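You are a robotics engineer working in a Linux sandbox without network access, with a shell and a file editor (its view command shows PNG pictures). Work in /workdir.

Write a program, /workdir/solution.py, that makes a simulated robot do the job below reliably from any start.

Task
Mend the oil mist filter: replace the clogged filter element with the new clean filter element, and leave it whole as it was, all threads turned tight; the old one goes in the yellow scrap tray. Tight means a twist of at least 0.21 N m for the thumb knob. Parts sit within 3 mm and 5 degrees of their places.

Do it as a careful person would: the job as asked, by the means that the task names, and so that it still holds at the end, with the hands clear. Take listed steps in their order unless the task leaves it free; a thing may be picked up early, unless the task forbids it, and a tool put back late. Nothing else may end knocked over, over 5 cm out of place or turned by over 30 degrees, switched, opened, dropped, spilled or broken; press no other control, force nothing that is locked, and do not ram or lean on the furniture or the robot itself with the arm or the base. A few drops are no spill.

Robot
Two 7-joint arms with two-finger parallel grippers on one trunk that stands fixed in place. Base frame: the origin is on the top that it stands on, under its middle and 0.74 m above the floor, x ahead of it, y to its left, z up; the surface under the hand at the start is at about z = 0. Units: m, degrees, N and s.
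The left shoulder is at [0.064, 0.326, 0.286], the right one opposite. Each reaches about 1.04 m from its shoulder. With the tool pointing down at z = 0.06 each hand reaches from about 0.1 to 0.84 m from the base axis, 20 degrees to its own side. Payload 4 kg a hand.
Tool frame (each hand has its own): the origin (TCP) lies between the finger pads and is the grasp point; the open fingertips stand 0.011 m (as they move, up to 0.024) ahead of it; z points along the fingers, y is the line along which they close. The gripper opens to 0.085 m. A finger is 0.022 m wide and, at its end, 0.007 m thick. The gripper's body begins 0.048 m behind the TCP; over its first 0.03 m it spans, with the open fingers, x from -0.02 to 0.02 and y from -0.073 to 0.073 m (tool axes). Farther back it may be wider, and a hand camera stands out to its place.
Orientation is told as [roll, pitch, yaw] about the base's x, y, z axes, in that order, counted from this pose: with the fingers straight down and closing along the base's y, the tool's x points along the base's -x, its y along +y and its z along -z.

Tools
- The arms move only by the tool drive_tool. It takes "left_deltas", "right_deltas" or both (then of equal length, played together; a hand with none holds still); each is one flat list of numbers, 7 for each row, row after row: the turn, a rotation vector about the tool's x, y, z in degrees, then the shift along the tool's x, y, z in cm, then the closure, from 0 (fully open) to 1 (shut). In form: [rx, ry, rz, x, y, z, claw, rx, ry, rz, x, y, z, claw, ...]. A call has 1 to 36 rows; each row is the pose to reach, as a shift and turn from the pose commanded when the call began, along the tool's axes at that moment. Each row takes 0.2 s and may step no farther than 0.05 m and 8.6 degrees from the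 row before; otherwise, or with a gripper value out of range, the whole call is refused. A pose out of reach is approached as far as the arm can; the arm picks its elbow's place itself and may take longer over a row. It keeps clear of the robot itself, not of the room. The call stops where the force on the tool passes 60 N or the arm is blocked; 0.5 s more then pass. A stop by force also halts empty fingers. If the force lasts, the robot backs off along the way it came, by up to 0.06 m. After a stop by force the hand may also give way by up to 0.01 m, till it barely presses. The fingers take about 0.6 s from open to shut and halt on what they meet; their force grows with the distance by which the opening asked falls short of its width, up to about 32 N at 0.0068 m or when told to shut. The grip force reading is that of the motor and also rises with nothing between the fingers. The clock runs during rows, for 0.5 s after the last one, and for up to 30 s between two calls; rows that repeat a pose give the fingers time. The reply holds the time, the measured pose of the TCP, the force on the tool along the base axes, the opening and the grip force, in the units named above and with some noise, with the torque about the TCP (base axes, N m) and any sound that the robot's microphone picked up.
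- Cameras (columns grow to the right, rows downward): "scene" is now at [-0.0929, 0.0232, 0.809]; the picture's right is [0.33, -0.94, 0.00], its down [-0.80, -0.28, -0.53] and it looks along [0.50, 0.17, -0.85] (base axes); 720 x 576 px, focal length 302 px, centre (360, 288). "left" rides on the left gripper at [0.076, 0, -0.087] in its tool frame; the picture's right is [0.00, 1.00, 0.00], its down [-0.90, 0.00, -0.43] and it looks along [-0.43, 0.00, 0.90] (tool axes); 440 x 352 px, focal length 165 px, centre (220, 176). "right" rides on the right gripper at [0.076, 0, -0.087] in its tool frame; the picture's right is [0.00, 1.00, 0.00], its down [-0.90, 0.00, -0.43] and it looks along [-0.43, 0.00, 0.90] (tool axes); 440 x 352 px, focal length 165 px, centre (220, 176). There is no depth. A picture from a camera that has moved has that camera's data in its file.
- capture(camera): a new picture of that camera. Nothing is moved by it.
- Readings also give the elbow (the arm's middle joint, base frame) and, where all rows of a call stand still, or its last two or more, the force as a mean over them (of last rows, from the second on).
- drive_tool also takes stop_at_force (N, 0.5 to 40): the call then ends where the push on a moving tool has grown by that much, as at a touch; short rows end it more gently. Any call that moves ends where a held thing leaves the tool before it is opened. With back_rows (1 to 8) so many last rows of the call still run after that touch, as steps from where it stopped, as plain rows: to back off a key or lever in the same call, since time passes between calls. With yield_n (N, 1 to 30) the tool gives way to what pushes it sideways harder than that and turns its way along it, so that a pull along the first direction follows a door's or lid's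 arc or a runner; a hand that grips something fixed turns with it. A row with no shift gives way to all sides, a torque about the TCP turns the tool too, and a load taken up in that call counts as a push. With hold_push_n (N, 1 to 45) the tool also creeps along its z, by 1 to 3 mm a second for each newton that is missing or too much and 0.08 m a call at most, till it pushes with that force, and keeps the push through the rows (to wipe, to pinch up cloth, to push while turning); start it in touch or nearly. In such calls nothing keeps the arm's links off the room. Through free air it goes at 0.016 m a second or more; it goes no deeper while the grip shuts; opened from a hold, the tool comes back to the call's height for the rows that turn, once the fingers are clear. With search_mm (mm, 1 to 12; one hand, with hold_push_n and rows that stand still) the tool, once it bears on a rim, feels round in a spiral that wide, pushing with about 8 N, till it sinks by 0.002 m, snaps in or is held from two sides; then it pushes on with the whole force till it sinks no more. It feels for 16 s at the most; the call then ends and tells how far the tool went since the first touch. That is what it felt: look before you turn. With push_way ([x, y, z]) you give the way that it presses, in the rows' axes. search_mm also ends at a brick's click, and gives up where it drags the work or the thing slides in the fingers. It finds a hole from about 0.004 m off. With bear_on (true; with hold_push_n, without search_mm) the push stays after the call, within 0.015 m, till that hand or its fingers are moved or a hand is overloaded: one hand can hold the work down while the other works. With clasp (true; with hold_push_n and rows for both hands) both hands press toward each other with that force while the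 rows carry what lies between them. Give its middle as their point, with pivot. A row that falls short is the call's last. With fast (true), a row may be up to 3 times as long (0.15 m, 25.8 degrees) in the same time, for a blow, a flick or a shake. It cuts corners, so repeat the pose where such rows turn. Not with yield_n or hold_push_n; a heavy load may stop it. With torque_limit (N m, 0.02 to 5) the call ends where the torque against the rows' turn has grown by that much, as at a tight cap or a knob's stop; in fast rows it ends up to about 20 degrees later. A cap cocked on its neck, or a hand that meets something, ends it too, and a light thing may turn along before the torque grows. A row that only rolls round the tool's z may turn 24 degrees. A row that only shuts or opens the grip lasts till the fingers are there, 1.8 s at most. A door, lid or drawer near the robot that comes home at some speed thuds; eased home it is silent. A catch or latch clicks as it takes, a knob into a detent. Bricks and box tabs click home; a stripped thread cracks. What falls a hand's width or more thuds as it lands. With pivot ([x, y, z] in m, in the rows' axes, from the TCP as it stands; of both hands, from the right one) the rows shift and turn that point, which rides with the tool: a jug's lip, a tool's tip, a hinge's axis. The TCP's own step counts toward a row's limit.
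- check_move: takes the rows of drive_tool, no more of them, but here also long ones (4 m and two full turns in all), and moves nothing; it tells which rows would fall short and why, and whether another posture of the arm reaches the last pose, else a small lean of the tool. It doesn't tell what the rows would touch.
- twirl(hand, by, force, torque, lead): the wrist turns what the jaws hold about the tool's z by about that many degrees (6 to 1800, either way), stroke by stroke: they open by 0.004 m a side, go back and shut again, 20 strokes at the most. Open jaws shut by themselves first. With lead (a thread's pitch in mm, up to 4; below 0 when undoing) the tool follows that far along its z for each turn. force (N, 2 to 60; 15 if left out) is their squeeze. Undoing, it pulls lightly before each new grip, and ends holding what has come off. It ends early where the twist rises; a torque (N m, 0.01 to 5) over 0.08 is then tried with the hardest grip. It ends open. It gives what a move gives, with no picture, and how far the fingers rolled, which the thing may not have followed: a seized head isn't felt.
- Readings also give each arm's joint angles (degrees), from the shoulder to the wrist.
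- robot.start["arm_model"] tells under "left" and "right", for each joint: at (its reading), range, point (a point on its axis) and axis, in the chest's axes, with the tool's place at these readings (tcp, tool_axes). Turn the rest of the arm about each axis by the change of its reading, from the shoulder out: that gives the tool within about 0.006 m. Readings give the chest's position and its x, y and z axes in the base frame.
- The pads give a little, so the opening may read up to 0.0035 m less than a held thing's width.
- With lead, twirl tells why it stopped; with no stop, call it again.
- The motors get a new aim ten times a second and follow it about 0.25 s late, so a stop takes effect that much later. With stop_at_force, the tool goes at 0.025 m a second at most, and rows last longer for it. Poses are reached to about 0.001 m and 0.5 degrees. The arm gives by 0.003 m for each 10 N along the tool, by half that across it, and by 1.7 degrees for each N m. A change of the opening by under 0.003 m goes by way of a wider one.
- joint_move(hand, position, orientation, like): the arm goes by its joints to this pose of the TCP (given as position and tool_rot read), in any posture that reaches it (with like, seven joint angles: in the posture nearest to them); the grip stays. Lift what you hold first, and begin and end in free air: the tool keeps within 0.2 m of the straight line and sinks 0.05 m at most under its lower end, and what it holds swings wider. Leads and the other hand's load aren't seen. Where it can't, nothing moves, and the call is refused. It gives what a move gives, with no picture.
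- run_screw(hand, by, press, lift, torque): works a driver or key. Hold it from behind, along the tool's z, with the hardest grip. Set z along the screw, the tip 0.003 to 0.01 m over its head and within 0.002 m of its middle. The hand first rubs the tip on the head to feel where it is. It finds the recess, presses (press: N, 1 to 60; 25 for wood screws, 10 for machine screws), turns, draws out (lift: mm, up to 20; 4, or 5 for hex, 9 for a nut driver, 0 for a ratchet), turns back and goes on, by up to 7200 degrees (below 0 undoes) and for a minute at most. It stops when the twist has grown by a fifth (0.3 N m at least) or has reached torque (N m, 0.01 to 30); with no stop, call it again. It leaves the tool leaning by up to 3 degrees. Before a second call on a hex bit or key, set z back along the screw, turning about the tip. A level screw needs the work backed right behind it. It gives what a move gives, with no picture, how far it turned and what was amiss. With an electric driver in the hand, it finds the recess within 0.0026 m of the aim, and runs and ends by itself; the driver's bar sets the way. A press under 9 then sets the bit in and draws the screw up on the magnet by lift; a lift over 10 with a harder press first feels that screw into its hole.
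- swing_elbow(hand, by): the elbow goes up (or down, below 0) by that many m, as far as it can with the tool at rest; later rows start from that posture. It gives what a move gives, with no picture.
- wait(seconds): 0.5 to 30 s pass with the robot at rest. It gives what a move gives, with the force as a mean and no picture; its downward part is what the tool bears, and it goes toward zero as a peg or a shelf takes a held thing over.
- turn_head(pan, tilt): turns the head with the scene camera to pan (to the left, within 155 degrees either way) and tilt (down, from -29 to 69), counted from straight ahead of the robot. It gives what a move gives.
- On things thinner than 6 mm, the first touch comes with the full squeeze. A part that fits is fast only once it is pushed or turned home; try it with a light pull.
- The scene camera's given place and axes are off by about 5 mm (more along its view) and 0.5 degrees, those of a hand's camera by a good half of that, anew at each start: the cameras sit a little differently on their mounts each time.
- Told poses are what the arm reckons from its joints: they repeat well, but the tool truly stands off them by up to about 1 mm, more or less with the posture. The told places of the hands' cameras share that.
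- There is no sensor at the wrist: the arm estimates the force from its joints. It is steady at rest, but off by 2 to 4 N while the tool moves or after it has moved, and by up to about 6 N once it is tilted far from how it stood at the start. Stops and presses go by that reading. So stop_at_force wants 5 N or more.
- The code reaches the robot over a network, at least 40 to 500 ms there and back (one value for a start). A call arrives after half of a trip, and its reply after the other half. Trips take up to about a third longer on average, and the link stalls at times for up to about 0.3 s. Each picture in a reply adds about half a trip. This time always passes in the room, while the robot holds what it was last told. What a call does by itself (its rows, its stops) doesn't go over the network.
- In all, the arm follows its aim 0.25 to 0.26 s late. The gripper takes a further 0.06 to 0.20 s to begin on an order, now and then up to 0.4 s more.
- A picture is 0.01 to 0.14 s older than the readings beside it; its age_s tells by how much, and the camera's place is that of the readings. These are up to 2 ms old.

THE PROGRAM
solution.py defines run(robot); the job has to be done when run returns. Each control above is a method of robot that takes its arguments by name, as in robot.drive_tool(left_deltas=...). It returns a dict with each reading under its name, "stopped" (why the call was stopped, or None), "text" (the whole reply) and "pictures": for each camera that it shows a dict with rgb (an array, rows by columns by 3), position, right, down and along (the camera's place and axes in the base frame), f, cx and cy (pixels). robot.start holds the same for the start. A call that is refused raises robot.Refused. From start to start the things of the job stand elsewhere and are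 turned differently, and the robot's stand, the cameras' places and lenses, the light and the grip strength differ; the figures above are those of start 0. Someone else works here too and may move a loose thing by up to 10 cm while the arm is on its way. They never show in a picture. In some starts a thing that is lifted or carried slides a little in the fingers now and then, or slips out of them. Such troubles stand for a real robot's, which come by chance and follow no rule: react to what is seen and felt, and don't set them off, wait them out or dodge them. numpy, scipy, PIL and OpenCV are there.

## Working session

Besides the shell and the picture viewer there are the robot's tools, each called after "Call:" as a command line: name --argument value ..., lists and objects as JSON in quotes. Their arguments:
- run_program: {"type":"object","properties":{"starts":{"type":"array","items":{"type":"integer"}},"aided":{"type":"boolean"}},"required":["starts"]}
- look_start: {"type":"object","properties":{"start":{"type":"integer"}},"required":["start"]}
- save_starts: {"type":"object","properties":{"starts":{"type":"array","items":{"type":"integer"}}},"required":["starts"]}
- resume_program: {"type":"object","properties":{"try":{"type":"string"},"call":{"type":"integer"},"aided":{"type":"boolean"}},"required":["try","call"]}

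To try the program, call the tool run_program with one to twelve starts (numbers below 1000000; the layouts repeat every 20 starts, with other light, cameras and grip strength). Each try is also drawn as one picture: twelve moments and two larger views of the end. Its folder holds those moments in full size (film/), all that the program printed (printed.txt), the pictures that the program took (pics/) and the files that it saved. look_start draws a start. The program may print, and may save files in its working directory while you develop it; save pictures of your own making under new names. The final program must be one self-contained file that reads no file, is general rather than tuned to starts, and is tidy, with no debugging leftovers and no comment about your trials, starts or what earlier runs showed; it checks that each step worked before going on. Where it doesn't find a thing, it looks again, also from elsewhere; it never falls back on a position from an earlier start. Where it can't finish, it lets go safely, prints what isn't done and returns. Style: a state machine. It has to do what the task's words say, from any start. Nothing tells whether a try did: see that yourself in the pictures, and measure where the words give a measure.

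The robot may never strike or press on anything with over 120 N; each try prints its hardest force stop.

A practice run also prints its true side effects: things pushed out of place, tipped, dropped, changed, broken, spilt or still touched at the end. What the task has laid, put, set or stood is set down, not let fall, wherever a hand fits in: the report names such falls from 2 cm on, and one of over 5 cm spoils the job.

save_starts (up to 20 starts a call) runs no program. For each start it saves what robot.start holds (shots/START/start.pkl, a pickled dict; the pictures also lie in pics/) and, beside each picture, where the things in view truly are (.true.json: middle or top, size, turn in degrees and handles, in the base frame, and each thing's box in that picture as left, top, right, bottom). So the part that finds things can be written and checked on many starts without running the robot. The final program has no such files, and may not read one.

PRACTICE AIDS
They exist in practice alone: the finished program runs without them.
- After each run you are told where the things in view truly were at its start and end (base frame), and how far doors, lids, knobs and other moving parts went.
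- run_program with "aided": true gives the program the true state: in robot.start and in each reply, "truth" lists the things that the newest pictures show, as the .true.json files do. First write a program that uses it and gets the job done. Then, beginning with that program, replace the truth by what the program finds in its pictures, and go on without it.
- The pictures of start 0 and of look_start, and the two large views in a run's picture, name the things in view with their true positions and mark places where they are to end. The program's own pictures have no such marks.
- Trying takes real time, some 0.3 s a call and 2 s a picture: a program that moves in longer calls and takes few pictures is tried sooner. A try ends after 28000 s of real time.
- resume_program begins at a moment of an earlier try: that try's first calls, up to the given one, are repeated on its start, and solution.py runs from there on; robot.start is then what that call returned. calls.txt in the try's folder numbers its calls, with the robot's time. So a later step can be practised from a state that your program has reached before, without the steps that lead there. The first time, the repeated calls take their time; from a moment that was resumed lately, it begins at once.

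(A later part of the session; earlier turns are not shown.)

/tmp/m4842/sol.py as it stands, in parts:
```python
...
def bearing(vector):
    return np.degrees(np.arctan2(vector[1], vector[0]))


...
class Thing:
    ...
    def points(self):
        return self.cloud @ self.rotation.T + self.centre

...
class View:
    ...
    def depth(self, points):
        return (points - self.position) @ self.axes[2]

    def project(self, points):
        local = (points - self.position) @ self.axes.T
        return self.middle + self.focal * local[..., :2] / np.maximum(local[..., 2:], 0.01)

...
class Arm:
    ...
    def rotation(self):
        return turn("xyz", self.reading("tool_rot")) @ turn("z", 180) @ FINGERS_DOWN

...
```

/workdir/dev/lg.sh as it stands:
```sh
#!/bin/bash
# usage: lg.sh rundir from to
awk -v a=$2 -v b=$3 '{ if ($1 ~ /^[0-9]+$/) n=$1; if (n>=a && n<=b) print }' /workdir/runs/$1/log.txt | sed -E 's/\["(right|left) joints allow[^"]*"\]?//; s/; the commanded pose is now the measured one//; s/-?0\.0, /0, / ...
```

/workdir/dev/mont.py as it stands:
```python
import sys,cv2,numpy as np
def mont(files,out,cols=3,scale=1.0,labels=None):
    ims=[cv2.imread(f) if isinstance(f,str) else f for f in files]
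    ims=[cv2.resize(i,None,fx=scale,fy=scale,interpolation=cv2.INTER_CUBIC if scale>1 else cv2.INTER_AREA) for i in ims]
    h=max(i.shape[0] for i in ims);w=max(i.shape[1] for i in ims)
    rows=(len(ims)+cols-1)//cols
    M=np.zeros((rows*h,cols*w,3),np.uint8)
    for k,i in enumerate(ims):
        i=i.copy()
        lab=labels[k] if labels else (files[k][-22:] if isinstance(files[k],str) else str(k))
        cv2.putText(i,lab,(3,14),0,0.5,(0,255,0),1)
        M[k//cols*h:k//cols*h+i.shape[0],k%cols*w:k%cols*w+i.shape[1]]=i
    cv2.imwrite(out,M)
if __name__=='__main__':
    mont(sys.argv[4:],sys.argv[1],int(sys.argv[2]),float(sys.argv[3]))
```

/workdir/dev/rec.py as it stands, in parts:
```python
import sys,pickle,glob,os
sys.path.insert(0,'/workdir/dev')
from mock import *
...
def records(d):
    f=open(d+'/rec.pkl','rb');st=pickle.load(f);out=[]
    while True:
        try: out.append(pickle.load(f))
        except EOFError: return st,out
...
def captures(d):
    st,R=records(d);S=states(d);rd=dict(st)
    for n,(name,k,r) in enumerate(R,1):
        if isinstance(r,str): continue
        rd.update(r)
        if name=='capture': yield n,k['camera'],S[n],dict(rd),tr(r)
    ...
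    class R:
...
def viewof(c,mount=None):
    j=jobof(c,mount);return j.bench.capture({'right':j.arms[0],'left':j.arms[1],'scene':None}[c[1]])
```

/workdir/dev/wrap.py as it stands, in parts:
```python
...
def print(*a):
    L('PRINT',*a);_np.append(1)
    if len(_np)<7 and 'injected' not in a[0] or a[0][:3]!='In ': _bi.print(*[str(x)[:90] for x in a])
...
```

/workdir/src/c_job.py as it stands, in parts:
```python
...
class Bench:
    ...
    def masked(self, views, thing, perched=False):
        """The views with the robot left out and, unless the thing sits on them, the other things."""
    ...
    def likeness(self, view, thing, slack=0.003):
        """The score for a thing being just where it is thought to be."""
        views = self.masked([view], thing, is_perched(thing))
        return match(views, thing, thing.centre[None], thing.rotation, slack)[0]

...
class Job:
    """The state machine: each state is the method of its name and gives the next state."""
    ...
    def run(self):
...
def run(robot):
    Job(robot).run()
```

```bash
cd /workdir; dev/lg.sh 012_start14 13 52 200 | grep -v "R drive" | cut -c1-215
```

```text
13 capture right true [0.243,0.559,0.043] [0.015,0.071] tilt 0 yaw 55.0 stand [0.221,0.312] -153.0
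15 capture right true [0.243,0.559,0.043] [0.015,0.071] tilt 0 yaw 55.0 stand [0.221,0.312] -153.0
17 capture right true [0.243,0.559,0.043] [0.015,0.071] tilt 0 yaw 55.0 stand [0.221,0.312] -153.0
== SEARCH clean filter element TABLE None [0. 0. 1.] stand [0.2212 0.3117 0. ] hold None rt 28
19 R swing by=0.3 -> t 43 [0.2197,0.3097,0.1894] [-0.1,0,131.3] F [-0.1,1.2,0.0] Tz -0.14 w 0.0851 j3 27 ['right hand out of reach,approached as far as the arm can: row 1']
23 R turn_ pan=10 tilt=64 -> t 52 [0.368,-0.2412,0.2506] [-0.2,-0.2,-164.4] F [0.4,0.8,-0.4] Tz -0.05 w 0.0851 j3 20 
24 capture scene true [0.243,0.559,0.043] [0.015,0.071] tilt 0 yaw 55.0 stand [0.221,0.312] -153.0
== STUDY clean filter element TABLE [0.3856 0.3924 0.0369] [-0.1799 0.9837 0. ] stand [0.2212 0.3117 0. ] hold None rt 41
25 L drive ([0,0,44.45,-18.94,22.06,5.48,0.0],12) -> t 57 [0.316,0.3278,0.1949] [-0.3,0.1,-165.6] F [0,-1.1,2.0] Tz 0.07 w 0.0851 j3 -23 
26 L drive ([-0.3,-0.09,3.56,-1.07,1.91,0.48,0.0],1) -> t 58 [0.3107,0.3073,0.1904] [0.1,0,-169.2] F [0.5,0.5,2.3] Tz 0.04 w 0.0851 j3 -25 
27 capture left true [0.243,0.559,0.043] [0.015,0.071] tilt 0 yaw 55.0 stand [0.221,0.312] -153.0
28 L drive ([0.1,0,-0.04,-0.05,-13.95,0.02,0.0],10) -> t 62 [0.2833,0.4444,0.1896] [0.3,0,-169.0] F [0.4,0.6,2.1] Tz 0.09 w 0.0851 j3 -9 
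29 capture left true [0.243,0.559,0.043] [0.015,0.071] tilt 0 yaw 55.0 stand [0.221,0.312] -153.0
30 L drive ([0.3,0,0.16,9.05,7.06,0,0.0],5) -> t 64 [0.3855,0.3916,0.1897] [0.1,-0.2,-169.1] F [0,-0.6,0.9] Tz 0.14 w 0.0851 j3 -20 
31 capture left true [0.243,0.559,0.043] [0.015,0.071] tilt 0 yaw 55.0 stand [0.221,0.312] -153.0
== APPROACH clean filter element TABLE [0.3952 0.4237 0.021 ] [-0.1628 0.9867 0. ] stand [0.2212 0.3117 0. ] hold None rt 54
32 L drive ([-0.06,0.22,-81.66,1.49,-3.93,-0.04,0.0],12) -> t 70 [0.3936,0.4339,0.1895] [0,0.1,-87.4] F [0.1,-0.1,1.9] Tz 0.12 w 0.0851 j3 -2 
33 L drive ([0.01,-0.1,-6.77,0.27,-0.04,-0.05,0.0],1) -> t 71 [0.3932,0.4363,0.191] [-0.1,0,-80.6] F [-1.3,0,2.5] Tz 0.02 w 0.0851 j3 0 
34 capture left true [0.243,0.559,0.043] [0.015,0.071] tilt 0 yaw 55.0 stand [0.221,0.312] -153.0
35 L drive ([-0.1,0,0.03,-0.02,0.23,11.4,0.0],8) -> t 74 [0.3938,0.4366,0.0768] [0.4,0,-80.8] F [-3.8,-0.5,4.0] Tz 0.23 w 0.0858 j3 -2 
36 capture left true [0.243,0.559,0.043] [0.015,0.071] tilt 0 yaw 55.0 stand [0.221,0.312] -153.0
== STUDY clean filter element TABLE [0.4274 0.4329 0.021 ] [-0.1628 0.9867 0. ] stand [0.2212 0.3117 0. ] hold None rt 61
37 L drive ([0,0,0,0,0.08,-11.32,0.0],4) -> t 77 [0.3953,0.4363,0.1903] [0.3,0.1,-80.8] F [-1.1,-0.7,0.3] Tz 0.08 w 0.0851 j3 -1 
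38 L drive ([0.17,-0.3,83.57,-8.82,-5.04,-0.01,0.0],12) -> t 80 [0.3597,0.3409,0.1894] [-0.1,-0.1,-164.2] F [0.2,1.9,2.9] Tz 0.04 w 0.0851 j3 -18 
39 capture left true [0.243,0.559,0.043] [0.015,0.071] tilt 0 yaw 55.0 stand [0.221,0.312] -153.0
40 L drive ([-0.1,0.1,0.17,0.04,-14.03,-0.04,0.0],8) -> t 83 [0.3218,0.4761,0.1899] [0.2,-0.1,-164.7] F [-0.1,0,2.1] Tz 0.37 w 0.0851 j3 -12 
41 capture left true [0.243,0.559,0.043] [0.015,0.071] tilt 0 yaw 55.0 stand [0.221,0.312] -153.0
42 L drive ([0.2,0.1,-0.33,9.05,6.96,0,0.0],5) -> t 85 [0.4283,0.4334,0.1903] [0.1,-0.2,-164.1] F [-0.9,0.8,0.9] Tz 0.0 w 0.0851 j3 -14 
43 capture left true [0.243,0.559,0.043] [0.015,0.071] tilt 0 yaw 55.0 stand [0.221,0.312] -153.0
== APPROACH clean filter element TABLE [0.4286 0.4321 0.021 ] [-0.08 0.9968 0. ] stand [0.2212 0.3117 0. ] hold None rt 73
44 L drive ([-0.05,0.24,-78.69,0.24,-1.14,0.03,0.0],12) -> t 91 [0.427,0.4448,0.1894] [0.3,0.2,-85.3] F [-0.7,-0.5,0.9] Tz -0.03 w 0.0851 j3 2 
45 capture left true [0.243,0.559,0.043] [0.015,0.071] tilt 0 yaw 55.0 stand [0.221,0.312] -153.0
46 L drive ([0.3,-0.2,0.11,-0.01,0.17,11.24,0.0],8) -> t 94 [0.4293,0.4458,0.0775] [-0.1,0,-85.5] F [-2.6,1.0,3.9] Tz 0.19 w 0.0858 j3 2 
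47 capture left true [0.243,0.559,0.043] [0.015,0.071] tilt 0 yaw 55.0 stand [0.221,0.312] -153.0
== STUDY clean filter element TABLE [0.4633 0.4409 0.021 ] [-0.08 0.9968 0. ] stand [0.2212 0.3117 0. ] hold None rt 80
48 L drive ([0,0,0,0,-0.02,-11.25,0.0],4) -> t 96 [0.4288,0.446,0.1904] [0,0.1,-85.4] F [-0.9,-0.3,1.5] Tz -0.02 w 0.0851 j3 4 
49 L drive ([-0.07,-0.08,79.23,-9.35,-4.14,0.02,0.0],12) -> t 100 [0.3956,0.3487,0.1901] [-0.2,0.1,-165.0] F [0.7,0.5,1.1] Tz 0.16 w 0.0851 j3 -17 
50 capture left true [0.243,0.559,0.043] [0.015,0.071] tilt 0 yaw 55.0 stand [0.221,0.312] -153.0
51 L drive ([-0.2,-0.1,-0.37,-0.12,-14.09,0.06,0.0],7) -> t 102 [0.3569,0.4848,0.189] [0.1,0,-164.5] F [-0.7,0.8,1.5] Tz 0.04 w 0.0851 j3 -10 
52 capture left true [0.243,0.559,0.043] [0.015,0.071] tilt 0 yaw 55.0 stand [0.221,0.312] -153.0
```

```bash
cd /workdir; export OMP_NUM_THREADS=1; cat >> dev/rec.py <<'EOF'
class Replay:
    """feeds the recorded replies to the program as it was run (sol of that run), up to a call"""
    class Refused(Exception): pass
    def __init__(s,d,upto): s.start,s.R=records(d);s.n=0;s.upto=upto
    def __getattr__(s,name):
        def f(**k):
            if s.n>=s.upto: raise KeyboardInterrupt
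            nm,_,r=s.R[s.n];s.n+=1;assert nm==name,(s.n,nm,name);return r
        return f
def replay(d,upto):
    j=Job(Replay(d,upto))
    try: j.run()
    except KeyboardInterrupt: pass
    return j
def full(v,clouds):
    im=(v.rgb[:,:,::-1]*(0.6+0.4*v.seen[...,None])).astype(np.uint8)
    for k,P in enumerate(clouds):
        P=P[v.depth(P)>.02]
        if len(P)>2: cv2.polylines(im,[cv2.convexHull(np.round(v.project(P)).astype(np.int32))],True,[(0,255,0),(0,0,255),(255,0,255)][k%3])
    return im
EOF
cat > /tmp/a.py <<'EOF'
import sys;sys.path.insert(0,'/workdir/dev')
from rec import *
d='runs/012_start14';j=replay(d,24);b=j.bench;print(b.leaflet.centre*1e3,bearing(b.leaflet.rotation[:,0]))
ims=[]
for c in captures(d):
    if c[0] in(24,31,47):
        v=viewof(c);b.masked([v],j.clean);ims.append(full(v,[j.clean.points(),b.leaflet.points()])[:352,:440])
        if c[0]==24: print(b.likeness(v,j.clean),b.likeness(v,b.leaflet))
mont(ims,'v/a.png',3)
EOF
python -W ignore /tmp/a.py
```

```text
Traceback (most recent call last):
  File "/tmp/a.py", line 3, in <module>
    d='runs/012_start14';j=replay(d,24);b=j.bench;print(b.leaflet.centre*1e3,bearing(b.leaflet.rotation[:,0]))
                                                        ~~~~~~~~~~~~~~~~^~~~
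TypeError: unsupported operand type(s) for *: 'NoneType' and 'float'
```

View /workdir/v/a.png

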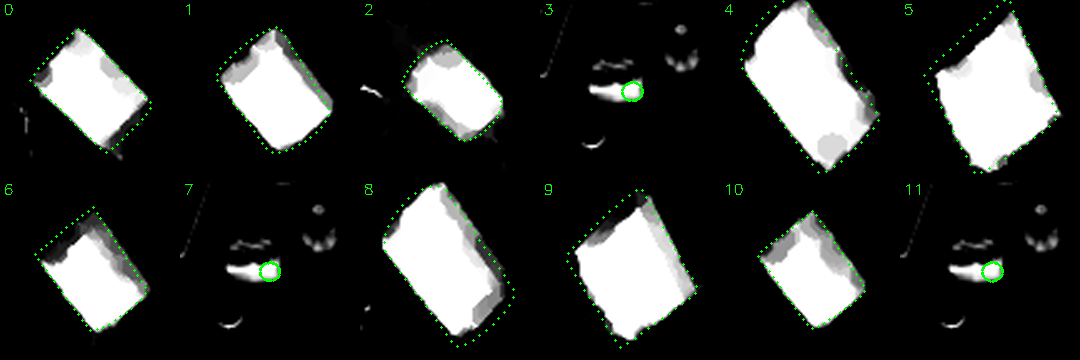

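```bash
cd /workdir; wc src/*.py; cat src/a_see.py
```

```text
  363  1826 15711 src/a_see.py
  229  1169 10340 src/b_arm.py
  903  4720 44264 src/c_job.py
 1495  7715 70315 total
"""Replace the element of the oil mist filter.

The filter is a stack of round parts on a threaded rod. They are taken off one by one and set on
the table, the clogged element goes in the scrap tray, and the stack is built up again around the
clean element. Lengths are in metres, angles in degrees, places in the robot's base frame.
"""
from collections import Counter
from enum import Enum, auto

import cv2
import numpy as np
from scipy.optimize import least_squares
from scipy.spatial import ConvexHull, cKDTree
from scipy.spatial.transform import Rotation

# ---------------------------------------------------------------------------------- geometry

UP = np.array([0.0, 0.0, 1.0])
FINGERS_DOWN = np.diag([1.0, -1.0, -1.0])


def ramp(value, zero, one):
    return np.clip((value - zero) / (one - zero), 0, 1)


def unit(vectors):
    return vectors / np.maximum(np.linalg.norm(vectors, axis=-1, keepdims=True), 1e-9)


def bearing(vector):
    return np.degrees(np.arctan2(vector[1], vector[0]))


def apart(a, b):
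    """Distance as seen from above."""
    return np.linalg.norm((a - b)[..., :2], axis=-1)


def at_height(point, z):
    return np.array([point[0], point[1], z])


def turn(axes, angles):
    return Rotation.from_euler(axes, angles, degrees=True).as_matrix()


def from_rotvec(vector):
    return Rotation.from_rotvec(vector, degrees=True).as_matrix()


def to_rotvec(matrix):
    return Rotation.from_matrix(matrix).as_rotvec(degrees=True)


def tipped(axis):
    """The smallest rotation that takes the vertical to this axis."""
    angle = np.degrees(np.arctan2(np.hypot(axis[0], axis[1]), axis[2]))
    return turn("zyz", [-bearing(axis), angle, bearing(axis)])


def pointing(z_axis, x_side):
    """The rotation with this z axis whose x axis is towards that side."""
    y_axis = unit(np.cross(z_axis, x_side))
    return np.c_[np.cross(y_axis, z_axis), y_axis, z_axis]


def on_end(rotation):
    return abs(rotation[2, 2]) > 0.7


def grid(xs, ys, zs):
    return np.stack(np.meshgrid(xs, ys, zs, indexing="ij"), -1).reshape(-1, 3).astype(float)


def span(low, high, step=0.008):
    return np.linspace(low, high, int(np.ceil(abs(high - low) / step - 1e-6)) + 1)


def lathe(*profile):
    """Points on a round body about the z axis, from its (height, diameter) pairs."""
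    heights, diameters = np.array(profile).T
    zs = np.union1d(heights, span(heights[0], heights[-1]))[:, None]
    radii = np.interp(zs, heights, diameters) / 2
    angles = np.linspace(0, 2 * np.pi, 24, endpoint=False)
    rings = np.broadcast_arrays(radii * np.cos(angles), radii * np.sin(angles), zs)
    return np.stack(rings, -1).reshape(-1, 3)


def tube(start, end, diameter):
    length = np.linalg.norm(np.subtract(end, start))
    return lathe((0, diameter), (length, diameter)) @ tipped(np.subtract(end, start)).T + start


# ------------------------------------------------------------------------------------ things

BENCH_CORNERS = np.array([[-0.08, -0.43], [0.78, 0.77]])
PLATE_TOP = 0.016
ROD_TOP = 0.145
TRAY_FLOOR = 0.004


class Thing:
    """A convex body of known shape and colour, and where it was last seen."""

    def __init__(self, name, colour, cloud):
        self.name, self.colour, self.cloud = name, colour, cloud
        self.corners = cloud[ConvexHull(cloud).vertices]
        self.centre, self.rotation = None, np.eye(3)

    def points(self):
        return self.cloud @ self.rotation.T + self.centre

    def looks(self, rotation):
        """The colour and the corners of the patch by which it is known in this attitude."""
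        return self.colour, self.corners


class Part(Thing):
    """A round part of the filter; seat is the height of its middle in the whole filter."""

    def __init__(self, name, colour, *profile, ledge=None):
        self.ledge = ledge    # between these radii it has a step on its underside only
        self.height = profile[-1][0] - profile[0][0]
        self.seat = profile[0][0] + self.height / 2
        self.diameter = max(diameter for _, diameter in profile)
        self.handled = False  # it has been lifted
        self.resting = False  # it was last set down, not dropped
        self.strayed = False  # it has had to be looked for, so it may be either way up
        self.upturned = False
        super().__init__(name, colour, lathe(*profile) - self.seat * UP)


class CloggedElement(Part):
    """Its caps have the colour of the table, so on end it is known by its dark bore."""

    def looks(self, rotation):
        if on_end(rotation):
            return "black", lathe((np.sign(rotation[2, 2]) * self.height / 2, 0.019))
        return super().looks(rotation)


def make_parts():
    """The clean element, then the filter's parts from the bottom up."""
    return (
        Part("clean filter element", "pale", (0.046, 0.042), (0.102, 0.042)),
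        CloggedElement("clogged filter element", "brown", (0.046, 0.042), (0.102, 0.042)),
        Part("seal disc", "red", (0.102, 0.043), (0.1065, 0.044), (0.111, 0.043)),
        Part("filter housing", "blue", (0.040, 0.058), (0.114, 0.058), (0.116, 0.054), ledge=(0.023, 0.0285)),
        Part("charcoal disc", "dark", (0.116, 0.049), (0.131, 0.050), (0.132, 0.049)),
        Part("vent hood", "pale", (0.126, 0.044), (0.135, 0.058), (0.137, 0.0545), ledge=(0.021, 0.0285)),
        Part("thumb knob", "dark", (0.137, 0.018), (0.1437, 0.031), (0.156, 0.031), ledge=(0.0055, 0.0125)),
    )


def make_furniture():
    """The plate of the filter's stand, the scrap tray and the leaflet."""
    plate = grid(span(-0.065, 0.065), span(-0.065, 0.065), [0, PLATE_TOP])
    rim = np.concatenate([grid(span(-0.068, 0.068), [-0.055, 0.055], [0.003, 0.03]),
                          grid([-0.075, 0.075], span(-0.048, 0.048), [0.003, 0.03])])
    sheet = grid([-0.096, -0.092], span(-0.212, 0.212, 0.015), span(0, 0.265, 0.015))
    sheet[:, 0] += 0.58 * sheet[:, 2]
    return (Thing("filter stand", "grey", plate), Thing("scrap tray", "yellow", rim),
            Thing("leaflet", "grey", sheet))


# ------------------------------------------------------------------------------------ seeing

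class View:
    """One picture with its camera, a map for each colour, and a mask of what is hidden."""

    def __init__(self, picture, mount, robot):
        self.robot = robot
        self.told_position = np.array(picture["position"], float)
        self.told_axes = np.array([picture[key] for key in ("right", "down", "along")], float)
        self.focal = picture["f"]
        self.middle = np.array([picture["cx"], picture["cy"]]) - 0.5
        self.correct(mount)
        self.rgb = cv2.GaussianBlur(np.asarray(picture["rgb"]).astype(np.float32), (0, 0), 0.7)
        self.log = np.log(self.rgb + 6)
        self.maps = self.colour_maps()
        self.hide([])

    def colour_maps(self):
        """Colours are judged against the wooden top, which cancels exposure and colour cast."""
        red, green, blue = self.log.transpose(2, 0, 1)
        features = np.stack([red - green, green - blue, green])
        wood = (abs(features[0] - 0.23) < 0.12) & (abs(features[1] - 0.37) < 0.15) & (green > 3.8)
        usual = np.median(features[:, wood], axis=1) if wood.any() else [0.23, 0.37, 4.8]
        redder, yellower, lighter = features - np.float32(usual)[:, None, None]
        cooler = -1.35 * redder - 2.2 * yellower
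        blueness = ramp(cooler, 1.25, 1.7)
        grey = ramp(cooler, 0.25, 0.6) - blueness
        yellow = ramp(yellower - 1.5 * abs(redder), 0.08, 0.25) * ramp(lighter, -1.4, -1.0)
        surround = np.log(cv2.medianBlur(np.uint8(self.rgb[..., 1]), 151) + np.float32(6))
        pleats = ramp(redder, 0.015, 0.06) * ramp(green - surround, -0.05, -0.3) * (1 - yellow)
        return {
            "grey": grey,
            "pale": grey * ramp(lighter, -1.3, -0.7),
            "dark": grey * ramp(lighter, 0.25, -0.1),
            "blue": blueness,
            "red": ramp(redder - 0.3 * yellower, 0.2, 0.4),
            "yellow": yellow,
            "brown": cv2.morphologyEx(pleats, cv2.MORPH_CLOSE, cv2.getStructuringElement(cv2.MORPH_ELLIPSE, (11, 11))),
            "black": ramp(cooler, 0.8, 0.4) * ramp(lighter, -0.5, -1.0),
        }

    def correct(self, mount):
        """Apply the camera's shift and turn on its mount."""
        self.position = self.told_position + mount[:3] @ self.told_axes
        self.axes = from_rotvec(mount[3:]) @ self.told_axes

    def depth(self, points):
        return (points - self.position) @ self.axes[2]

    def project(self, points):
        local = (points - self.position) @ self.axes.T
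        return self.middle + self.focal * local[..., :2] / np.maximum(local[..., 2:], 0.01)

    def hide(self, clouds):
        """Leave out of account whatever the robot and these convex bodies cover."""
        self.seen = np.ones(self.rgb.shape[:2], np.float32)
        for cloud in self.robot + clouds:
            ahead = cloud[self.depth(cloud) > 0.02]
            if len(ahead) > 2:
                hull = cv2.convexHull(np.round(self.project(ahead)).astype(np.int32))
                cv2.fillConvexPoly(self.seen, hull, 0)
        return self


def sample(image, pixels):
    table = pixels.reshape(len(pixels), -1, 2).astype(np.float32)
    values = [cv2.remap(image, table[k:k + 30000], None, cv2.INTER_LINEAR)
              for k in range(0, len(table), 30000)]
    return np.concatenate(values).reshape(pixels.shape[:-1] + image.shape[2:])


def outline(pixels, count, sides):
    """Evenly spaced points round each set of pixels, their normals, and how they are mixed."""
    angles = np.linspace(0, 2 * np.pi, sides, endpoint=False)
    first = np.argmax(np.c_[np.cos(angles), np.sin(angles)] @ pixels.transpose(0, 2, 1), axis=2)
    second = np.roll(first, -1, axis=1)
    each = np.arange(len(pixels))[:, None]
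    chords = pixels[each, second] - pixels[each, first]
    lengths = np.linalg.norm(chords, axis=2)
    ends = np.cumsum(lengths, axis=1)
    along = ends[:, -1:] * (np.arange(count) + 0.5) / count
    side = each, np.minimum((ends[:, None, :] < along[:, :, None]).sum(2), sides - 1)
    share = (1 - (ends[side] - along) / np.maximum(lengths[side], 1e-9))[..., None]
    points = pixels[each, first[side]] + share * chords[side]
    return points, unit(chords[side][..., ::-1] * [1, -1]), (first[side], second[side], share)


def border(view, colour, inner, outer):
    """How clearly a patch of this colour ends between pairs of pixels, and which are in sight."""
    inside, outside = sample(view.maps[colour], inner), sample(view.maps[colour], outer)
    contrast = ramp(np.abs(sample(view.log, inner) - sample(view.log, outer)).max(-1), 0.15, 0.5)
    seen = sample(view.seen, inner) * sample(view.seen, outer)
    return np.maximum(inside - outside, 0.6 * inside * contrast) * seen, seen


def match(views, thing, centres, rotation, slack):
    """Scores from 0 to 1 for the thing's outline being at each of these centres."""
    colour, corners = thing.looks(rotation)
    total = 0
    for view in views:
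        points, normals, _ = outline(view.project(centres[:, None] + corners @ rotation.T), 28, 16)
        margin = np.clip(view.focal * slack / view.depth(centres), 1.8, 12)[:, None, None] * normals
        edge, seen = border(view, colour, points - margin, points + margin)
        filled = sample(view.maps[colour], 0.6 * points + 0.4 * points.mean(1, keepdims=True))
        total = total + edge.mean(1) / np.maximum(seen.mean(1), 0.7) * (0.4 + 0.6 * filled.mean(1))
    return total / len(views)


def search(views, thing, centres, rotations, slack):
    """The best (score, centre, rotation) among these."""
    colour, corners = thing.looks(rotations[0])
    middles = centres + rotations[0] @ corners.mean(0)
    promise = 0
    for view in views:
        depth = max(np.median(view.depth(centres)), 0.1)
        size = max(int(view.focal * np.ptp(corners[:, 0]) / depth), 3)
        patches = view.maps[colour] * view.seen
        standing_out = cv2.blur(patches, (size, size)) - 0.8 * cv2.blur(patches, (3 * size, 3 * size))
        promise = promise + sample(standing_out, view.project(middles))
    centres = centres[np.argsort(-promise)[:1500]]
    best = (-1.0, None, None)
    for rotation in rotations:
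        scores = match(views, thing, centres, rotation, slack)
        if scores.max() > best[0]:
            best = scores.max(), centres[scores.argmax()], rotation
    return best


def edges_near(view, colour, corners, reach):
    """Find a body's true outline within reach pixels; gives the misfit of moved corners."""
    points, normals, mixing = outline(view.project(corners)[None], 120, 64)
    first, second, share = (item[0] for item in mixing)
    steps = np.arange(-reach, reach + 0.01, 0.25)

    def across(shift):
        return points[0][:, None] + (steps + shift)[:, None] * normals[0][:, None]

    edge, _ = border(view, colour, across(-2), across(2))
    slope = np.linalg.norm(sample(view.rgb, across(0.6)) - sample(view.rgb, across(-0.6)), axis=-1)
    best = np.argmax(edge ** 2 * np.sqrt(slope) * np.exp(-0.5 * (steps / reach) ** 2), axis=1)
    peak = (abs(steps - steps[best, None]) <= 1.5) * slope ** 3 + 1e-9
    targets = points[0] + (peak @ steps / peak.sum(1))[:, None] * normals[0]
    weights = edge[np.arange(len(best)), best] ** 2

    def misfit(moved):
        pixels = view.project(moved)
        gaps = ((pixels[first] * (1 - share) + pixels[second] * share - targets) * normals[0]).sum(1)
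        return weights * np.sign(gaps) * np.sqrt(np.log1p((4 * gaps / reach) ** 2))

    return misfit


def fit(model, spreads):
    """The changes, about as large as spreads, that lay a model's outlines on the pictures.

    model(changes) lists (view, colour, corners) for each outline.
    """
    spreads = np.array(spreads, float)
    scaled = np.zeros(len(spreads))
    for reach in (8, 4, 2.5, 2):
        misfits = [edges_near(*entry, reach) for entry in model(scaled * spreads)]

        def residuals(trial):
            entries = zip(misfits, model(trial * spreads))
            return np.concatenate([misfit(entry[2]) for misfit, entry in entries] + [2 * trial])

        scaled = least_squares(residuals, scaled, max_nfev=12).x
    return scaled * spreads


def refine(views, thing, centre, rotation, rise=0.0, tilt=0.0, spin=0.0):
    """A finer (score, centre, rotation); rise, tilt and spin tell how unsure these are."""
    colour, corners = thing.looks(rotation)

    def pose(changes):
        return centre + changes[:3], from_rotvec(changes[3:]) @ rotation

    def model(changes):
        place, attitude = pose(changes)
        return [(view, colour, corners @ attitude.T + place) for view in views]

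    place, attitude = pose(fit(model, [0.01, 0.01, rise, tilt, tilt, spin]))
    return match(views, thing, place[None], attitude, 0.002)[0], place, attitude


def shows_underside(view, part):
    """Whether the part's upper face brightens outward over its ledge, on the side far from the camera."""
    angles = np.radians(bearing(part.centre - view.position) + np.arange(-90, 91, 10))
    spokes = np.c_[np.cos(angles), np.sin(angles), 0 * angles][:, None] * span(*part.ledge, 0.0005)[:, None]
    face = (spokes + part.height / 2 * UP) @ tipped(part.rotation[:, 2]).T + part.centre
    blue = sample(view.log, view.project(face))[..., 2]
    return np.median((blue - np.minimum.accumulate(blue, axis=1)).max(axis=1)) > 0.11


def around(centre, radius, step, heights):
    """A grid of places over the bench, within a square about this centre."""
    xs, ys = np.clip([centre[:2] - radius, centre[:2] + radius], *BENCH_CORNERS).T
    return grid(span(*xs, step), span(*ys, step), heights)
```

```bash
cd /workdir; cat src/b_arm.py
```

```text
# -------------------------------------------------------------------------------------- arms

UPPER_ARM, FOREARM, HAND = 0.4208, 0.3143, 0.3095
WIDE_OPEN = 0.085
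TURN_STEP = 7.0
TOUCH = 5.0


class Mishap(Exception):
    """A move did not go as meant; the job can go on after a new look."""


class Stuck(Exception):
    """The job cannot be finished."""


def facing(heading):
    """The tool's rotation with the fingers down and the camera on this side."""
    return turn("z", heading) @ FINGERS_DOWN


def in_steps(whole, count):
    return np.linspace(0, whole, int(np.ceil(count)) + 1)[1:]


def finger_reach(opening):
    """How far the fingertips stand ahead of the TCP at this opening."""
    return 0.011 + 0.93 * (np.sqrt(0.05715 ** 2 - (opening / 2 - 0.0049) ** 2) - 0.043)


def hand_boxes(narrow, wide):
    """Half of a hand that works between two openings, as x, y, z ranges in the tool's axes."""
    tips, inner, outer = finger_reach(narrow), narrow / 2, wide / 2
    return np.array([
        [(-0.011, 0.011), (inner, outer + 0.008), (tips - 0.016, tips)],
        [(-0.012, 0.012), (inner, outer + 0.018), (tips - 0.040, tips - 0.016)],
        [(-0.020, 0.020), (inner, outer + 0.032), (-0.048, tips - 0.040)],
        [(-0.020, 0.020), (0.0, 0.073), (-0.078, -0.048)],
        [(-0.045, 0.045), (0.0, 0.050), (-0.350, -0.078)],
        [(0.045, 0.100), (0.0, 0.035), (-0.190, -0.075)],
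    ])


def gaps(boxes, position, rotation, obstacles):
    """The distance from each box of the hand to the nearest obstacle point."""
    near = obstacles[apart(obstacles, position - 0.1 * rotation[:, 2]) < 0.2]
    local = (near - position) @ rotation
    local[:, 1] = abs(local[:, 1])
    outside = np.maximum(np.maximum(boxes[:, None, :, 0] - local, local - boxes[:, None, :, 1]), 0)
    return np.linalg.norm(outside, axis=2).min(axis=1, initial=1.0)


class Link:
    """The robot, with its newest readings."""

    def __init__(self, robot):
        self.robot, self.readings = robot, dict(robot.start)

    def call(self, control, **arguments):
        try:
            reply = getattr(self.robot, control)(**arguments)
        except self.robot.Refused as refusal:
            raise Mishap(f"{control} was refused: {refusal}") from refusal
        self.readings.update(reply)
        return reply


class Arm:
    """One arm with its gripper and camera."""

    def __init__(self, link, side, rest_azimuth):
        self.link, self.side = link, side
        self.mirror = 1 if side == "right" else -1
        foot = link.readings["arm_model"][side]["point"][0]
        self.shoulder = at_height(foot, 0) + link.readings["chest position"]
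        self.rest = self.station(rest_azimuth, 0.32, 0.25), facing(rest_azimuth)
        self.mount, self.calibrated = np.zeros(6), False
        self.opening = WIDE_OPEN

    def reading(self, name):
        return np.array(self.link.readings[f"{self.side}_{name}"], float)

    @property
    def position(self):
        return self.reading("position")

    @property
    def rotation(self):
        return turn("xyz", self.reading("tool_rot")) @ turn("z", 180) @ FINGERS_DOWN

    def azimuth(self, point):
        return bearing(point - self.shoulder)

    def station(self, azimuth, radius, z):
        return at_height(self.shoulder + turn("z", azimuth) @ [radius, 0, 0], z)

    def polar(self, position, rotation):
        """A pose as azimuth, radius and height about the shoulder, the hand's twist, and its lean."""
        azimuth = self.azimuth(position)
        local = turn("z", -azimuth) @ rotation
        lean = tipped(-local[:, 2])
        twist = bearing(lean.T @ local[:, 0])
        return np.array([azimuth, apart(position, self.shoulder), position[2], twist, *to_rotvec(lean)])

    def twist(self, position, rotation):
        """How far the hand's camera side is turned from pointing away from the shoulder."""
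        return self.polar(position, rotation)[3]

    def posture(self, position, rotation):
        """The joint angles for a pose with the elbow up, or None if it is out of reach."""
        wrist = position - HAND * rotation[:, 2] - self.shoulder
        stretch = np.linalg.norm(wrist)
        if not 0.25 < stretch < 0.728:
            return None
        at_elbow = (UPPER_ARM ** 2 + FOREARM ** 2 - stretch ** 2) / (2 * UPPER_ARM * FOREARM)
        at_shoulder = (UPPER_ARM ** 2 + stretch ** 2 - FOREARM ** 2) / (2 * UPPER_ARM * stretch)
        bend = 180 - np.degrees(np.arccos(at_elbow))
        pitch = np.degrees(np.arccos(wrist[2] / stretch) - np.arccos(at_shoulder))
        hand = turn("yz", [pitch + bend, bearing(wrist)]).T @ rotation @ turn("z", 180)
        swivel, flex = bearing(hand[:, 2]), np.degrees(np.arccos(np.clip(hand[2, 2], -1, 1)))
        roll = bearing(turn("yz", [flex, swivel]).T @ hand[:, 0])
        if flex > 114 or max(abs(swivel), abs(roll), abs(bearing(wrist))) > 165:
            return None
        angles = np.array([bearing(wrist), pitch, 0, bend, -swivel, flex, -roll])
        angles[::2] *= self.mirror
        return angles

    def column(self):
        return lathe((0, 0.1), (0.16, 0.1), (0.26, 0.13), (0.34, 0.12)) + at_height(self.shoulder, 0)

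    def resting_room(self):
        """Points round the room that the arm takes up while it rests."""
        hand, elbow = self.rest[0], self.shoulder + UPPER_ARM * UP
        return [tube(self.shoulder, elbow, 0.14), tube(elbow, hand + HAND * UP, 0.14),
                tube(hand - 0.04 * UP, hand + HAND * UP, 0.2)]

    def links(self):
        elbow, wrist = self.reading("elbow"), self.position - HAND * self.rotation[:, 2]
        return [tube(self.shoulder, elbow, 0.12), tube(elbow, wrist, 0.11)]

    def hand(self):
        """The corners of the hand's boxes, with a margin, from the fingertips back."""
        width = float(self.reading("grip_width"))
        return [(grid(*box) * [1, side, 1]) @ self.rotation.T + self.position
                for box in hand_boxes(width, width) + [-0.003, 0.003] for side in (1, -1)]

    def drive(self, steps, **options):
        """Play rows of turn and shift in the tool's axes; gives why it stopped, if it did."""
        closure = np.clip(1 - self.opening / WIDE_OPEN, 0, 1)
        rows = np.concatenate([[*step[:3], *100 * step[3:], closure] for step in steps])
        reply = self.link.call("drive_tool", **{f"{self.side}_deltas": rows.tolist()}, **options)
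        if "left the tool" in (reply["stopped"] or ""):
            raise Mishap("a part left the fingers")
        return reply["stopped"]

    def step_to(self, position, rotation):
        return np.r_[to_rotvec(self.rotation.T @ rotation), (position - self.position) @ self.rotation]

    def move(self, position, rotation=None, step=0.01, guard=None):
        """Go straight to a pose. With a guard force, stop at a touch and tell if there was one."""
        rotation = self.rotation if rotation is None else rotation
        options = {} if guard is None else {"stop_at_force": guard}
        for _ in range(2):
            whole = self.step_to(position, rotation)
            count = max(np.linalg.norm(whole[:3]) / TURN_STEP, np.linalg.norm(whole[3:]) / step)
            stopped = self.drive(in_steps(whole, np.clip(count, 1, 36)), **options)
            if stopped and guard is not None:
                return True
            if stopped:
                raise Mishap(f"the {self.side} arm was stopped: {stopped}")
            if self.is_at(position):
                return False
        raise Mishap(f"the {self.side} arm fell short of its aim")

    def is_at(self, position):
        return np.linalg.norm(position - self.position) < 0.0025

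    def route(self, position, rotation, radius):
        """Close poses that lead there on an arc round the shoulder, no wider than this radius."""
        stops = np.repeat([self.polar(self.position, self.rotation), self.polar(position, rotation)], 2, axis=0)
        stops[1:3, 1] = np.minimum(stops[1:3, 1], radius)
        poses = []
        for here, there in zip(stops, stops[1:]):
            change = there - here
            length = np.linalg.norm([np.radians(change[0]) * max(here[1], there[1]), *change[1:3]])
            angle = np.linalg.norm([abs(change[0]) + abs(change[3]), *change[4:]])
            for azimuth, reach, z, twist, *lean in here + in_steps(change, max(length / 0.03, angle / TURN_STEP)):
                poses.append((self.station(azimuth, reach, z), turn("z", azimuth) @ from_rotvec(lean) @ facing(twist)))
        return poses

    def follow(self, poses):
        """Go through close poses, a few at a time, keeping the elbow up."""
        self.raise_elbow()
        for first in range(0, len(poses), 12):
            stopped = self.drive([self.step_to(*pose) for pose in poses[first:first + 12]])
            if stopped:
                raise Mishap(f"the {self.side} arm was stopped: {stopped}")
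            self.raise_elbow()
        if poses and not self.is_at(poses[-1][0]):
            self.move(*poses[-1])

    def raise_elbow(self, swivel=35):
        if abs(self.reading("joint angles")[2]) > swivel:
            self.link.call("swing_elbow", hand=self.side, by=0.3)

    def roll(self, angle, advance=0.0, **options):
        """Roll about the tool's z, going so far along it."""
        return self.drive(in_steps(np.r_[angle * UP, advance * UP], max(2, abs(angle) / 20)), **options)

    def grip(self, opening):
        self.opening = min(opening, WIDE_OPEN)
        self.drive([np.zeros(6)])

    def swing(self, position, rotation):
        """Go to a pose by the joints, ending with the elbow up."""
        posture = self.posture(position, rotation)
        if posture is None:
            raise Mishap(f"a pose is out of the {self.side} arm's reach")
        told = rotation @ FINGERS_DOWN @ turn("z", 180)
        yaw = bearing(told[:, 0])
        unturned = turn("z", -yaw) @ told
        roll, pitch = bearing(unturned[1, 1:] * [1, -1]), bearing(unturned[::2, 0] * [1, -1])
        reply = self.link.call("joint_move", hand=self.side, position=position.tolist(),
                               orientation=[float(roll), float(pitch), float(yaw)],
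                               like=posture.tolist())
        if reply["stopped"]:
            raise Mishap(f"the {self.side} arm was stopped: {reply['stopped']}")
```

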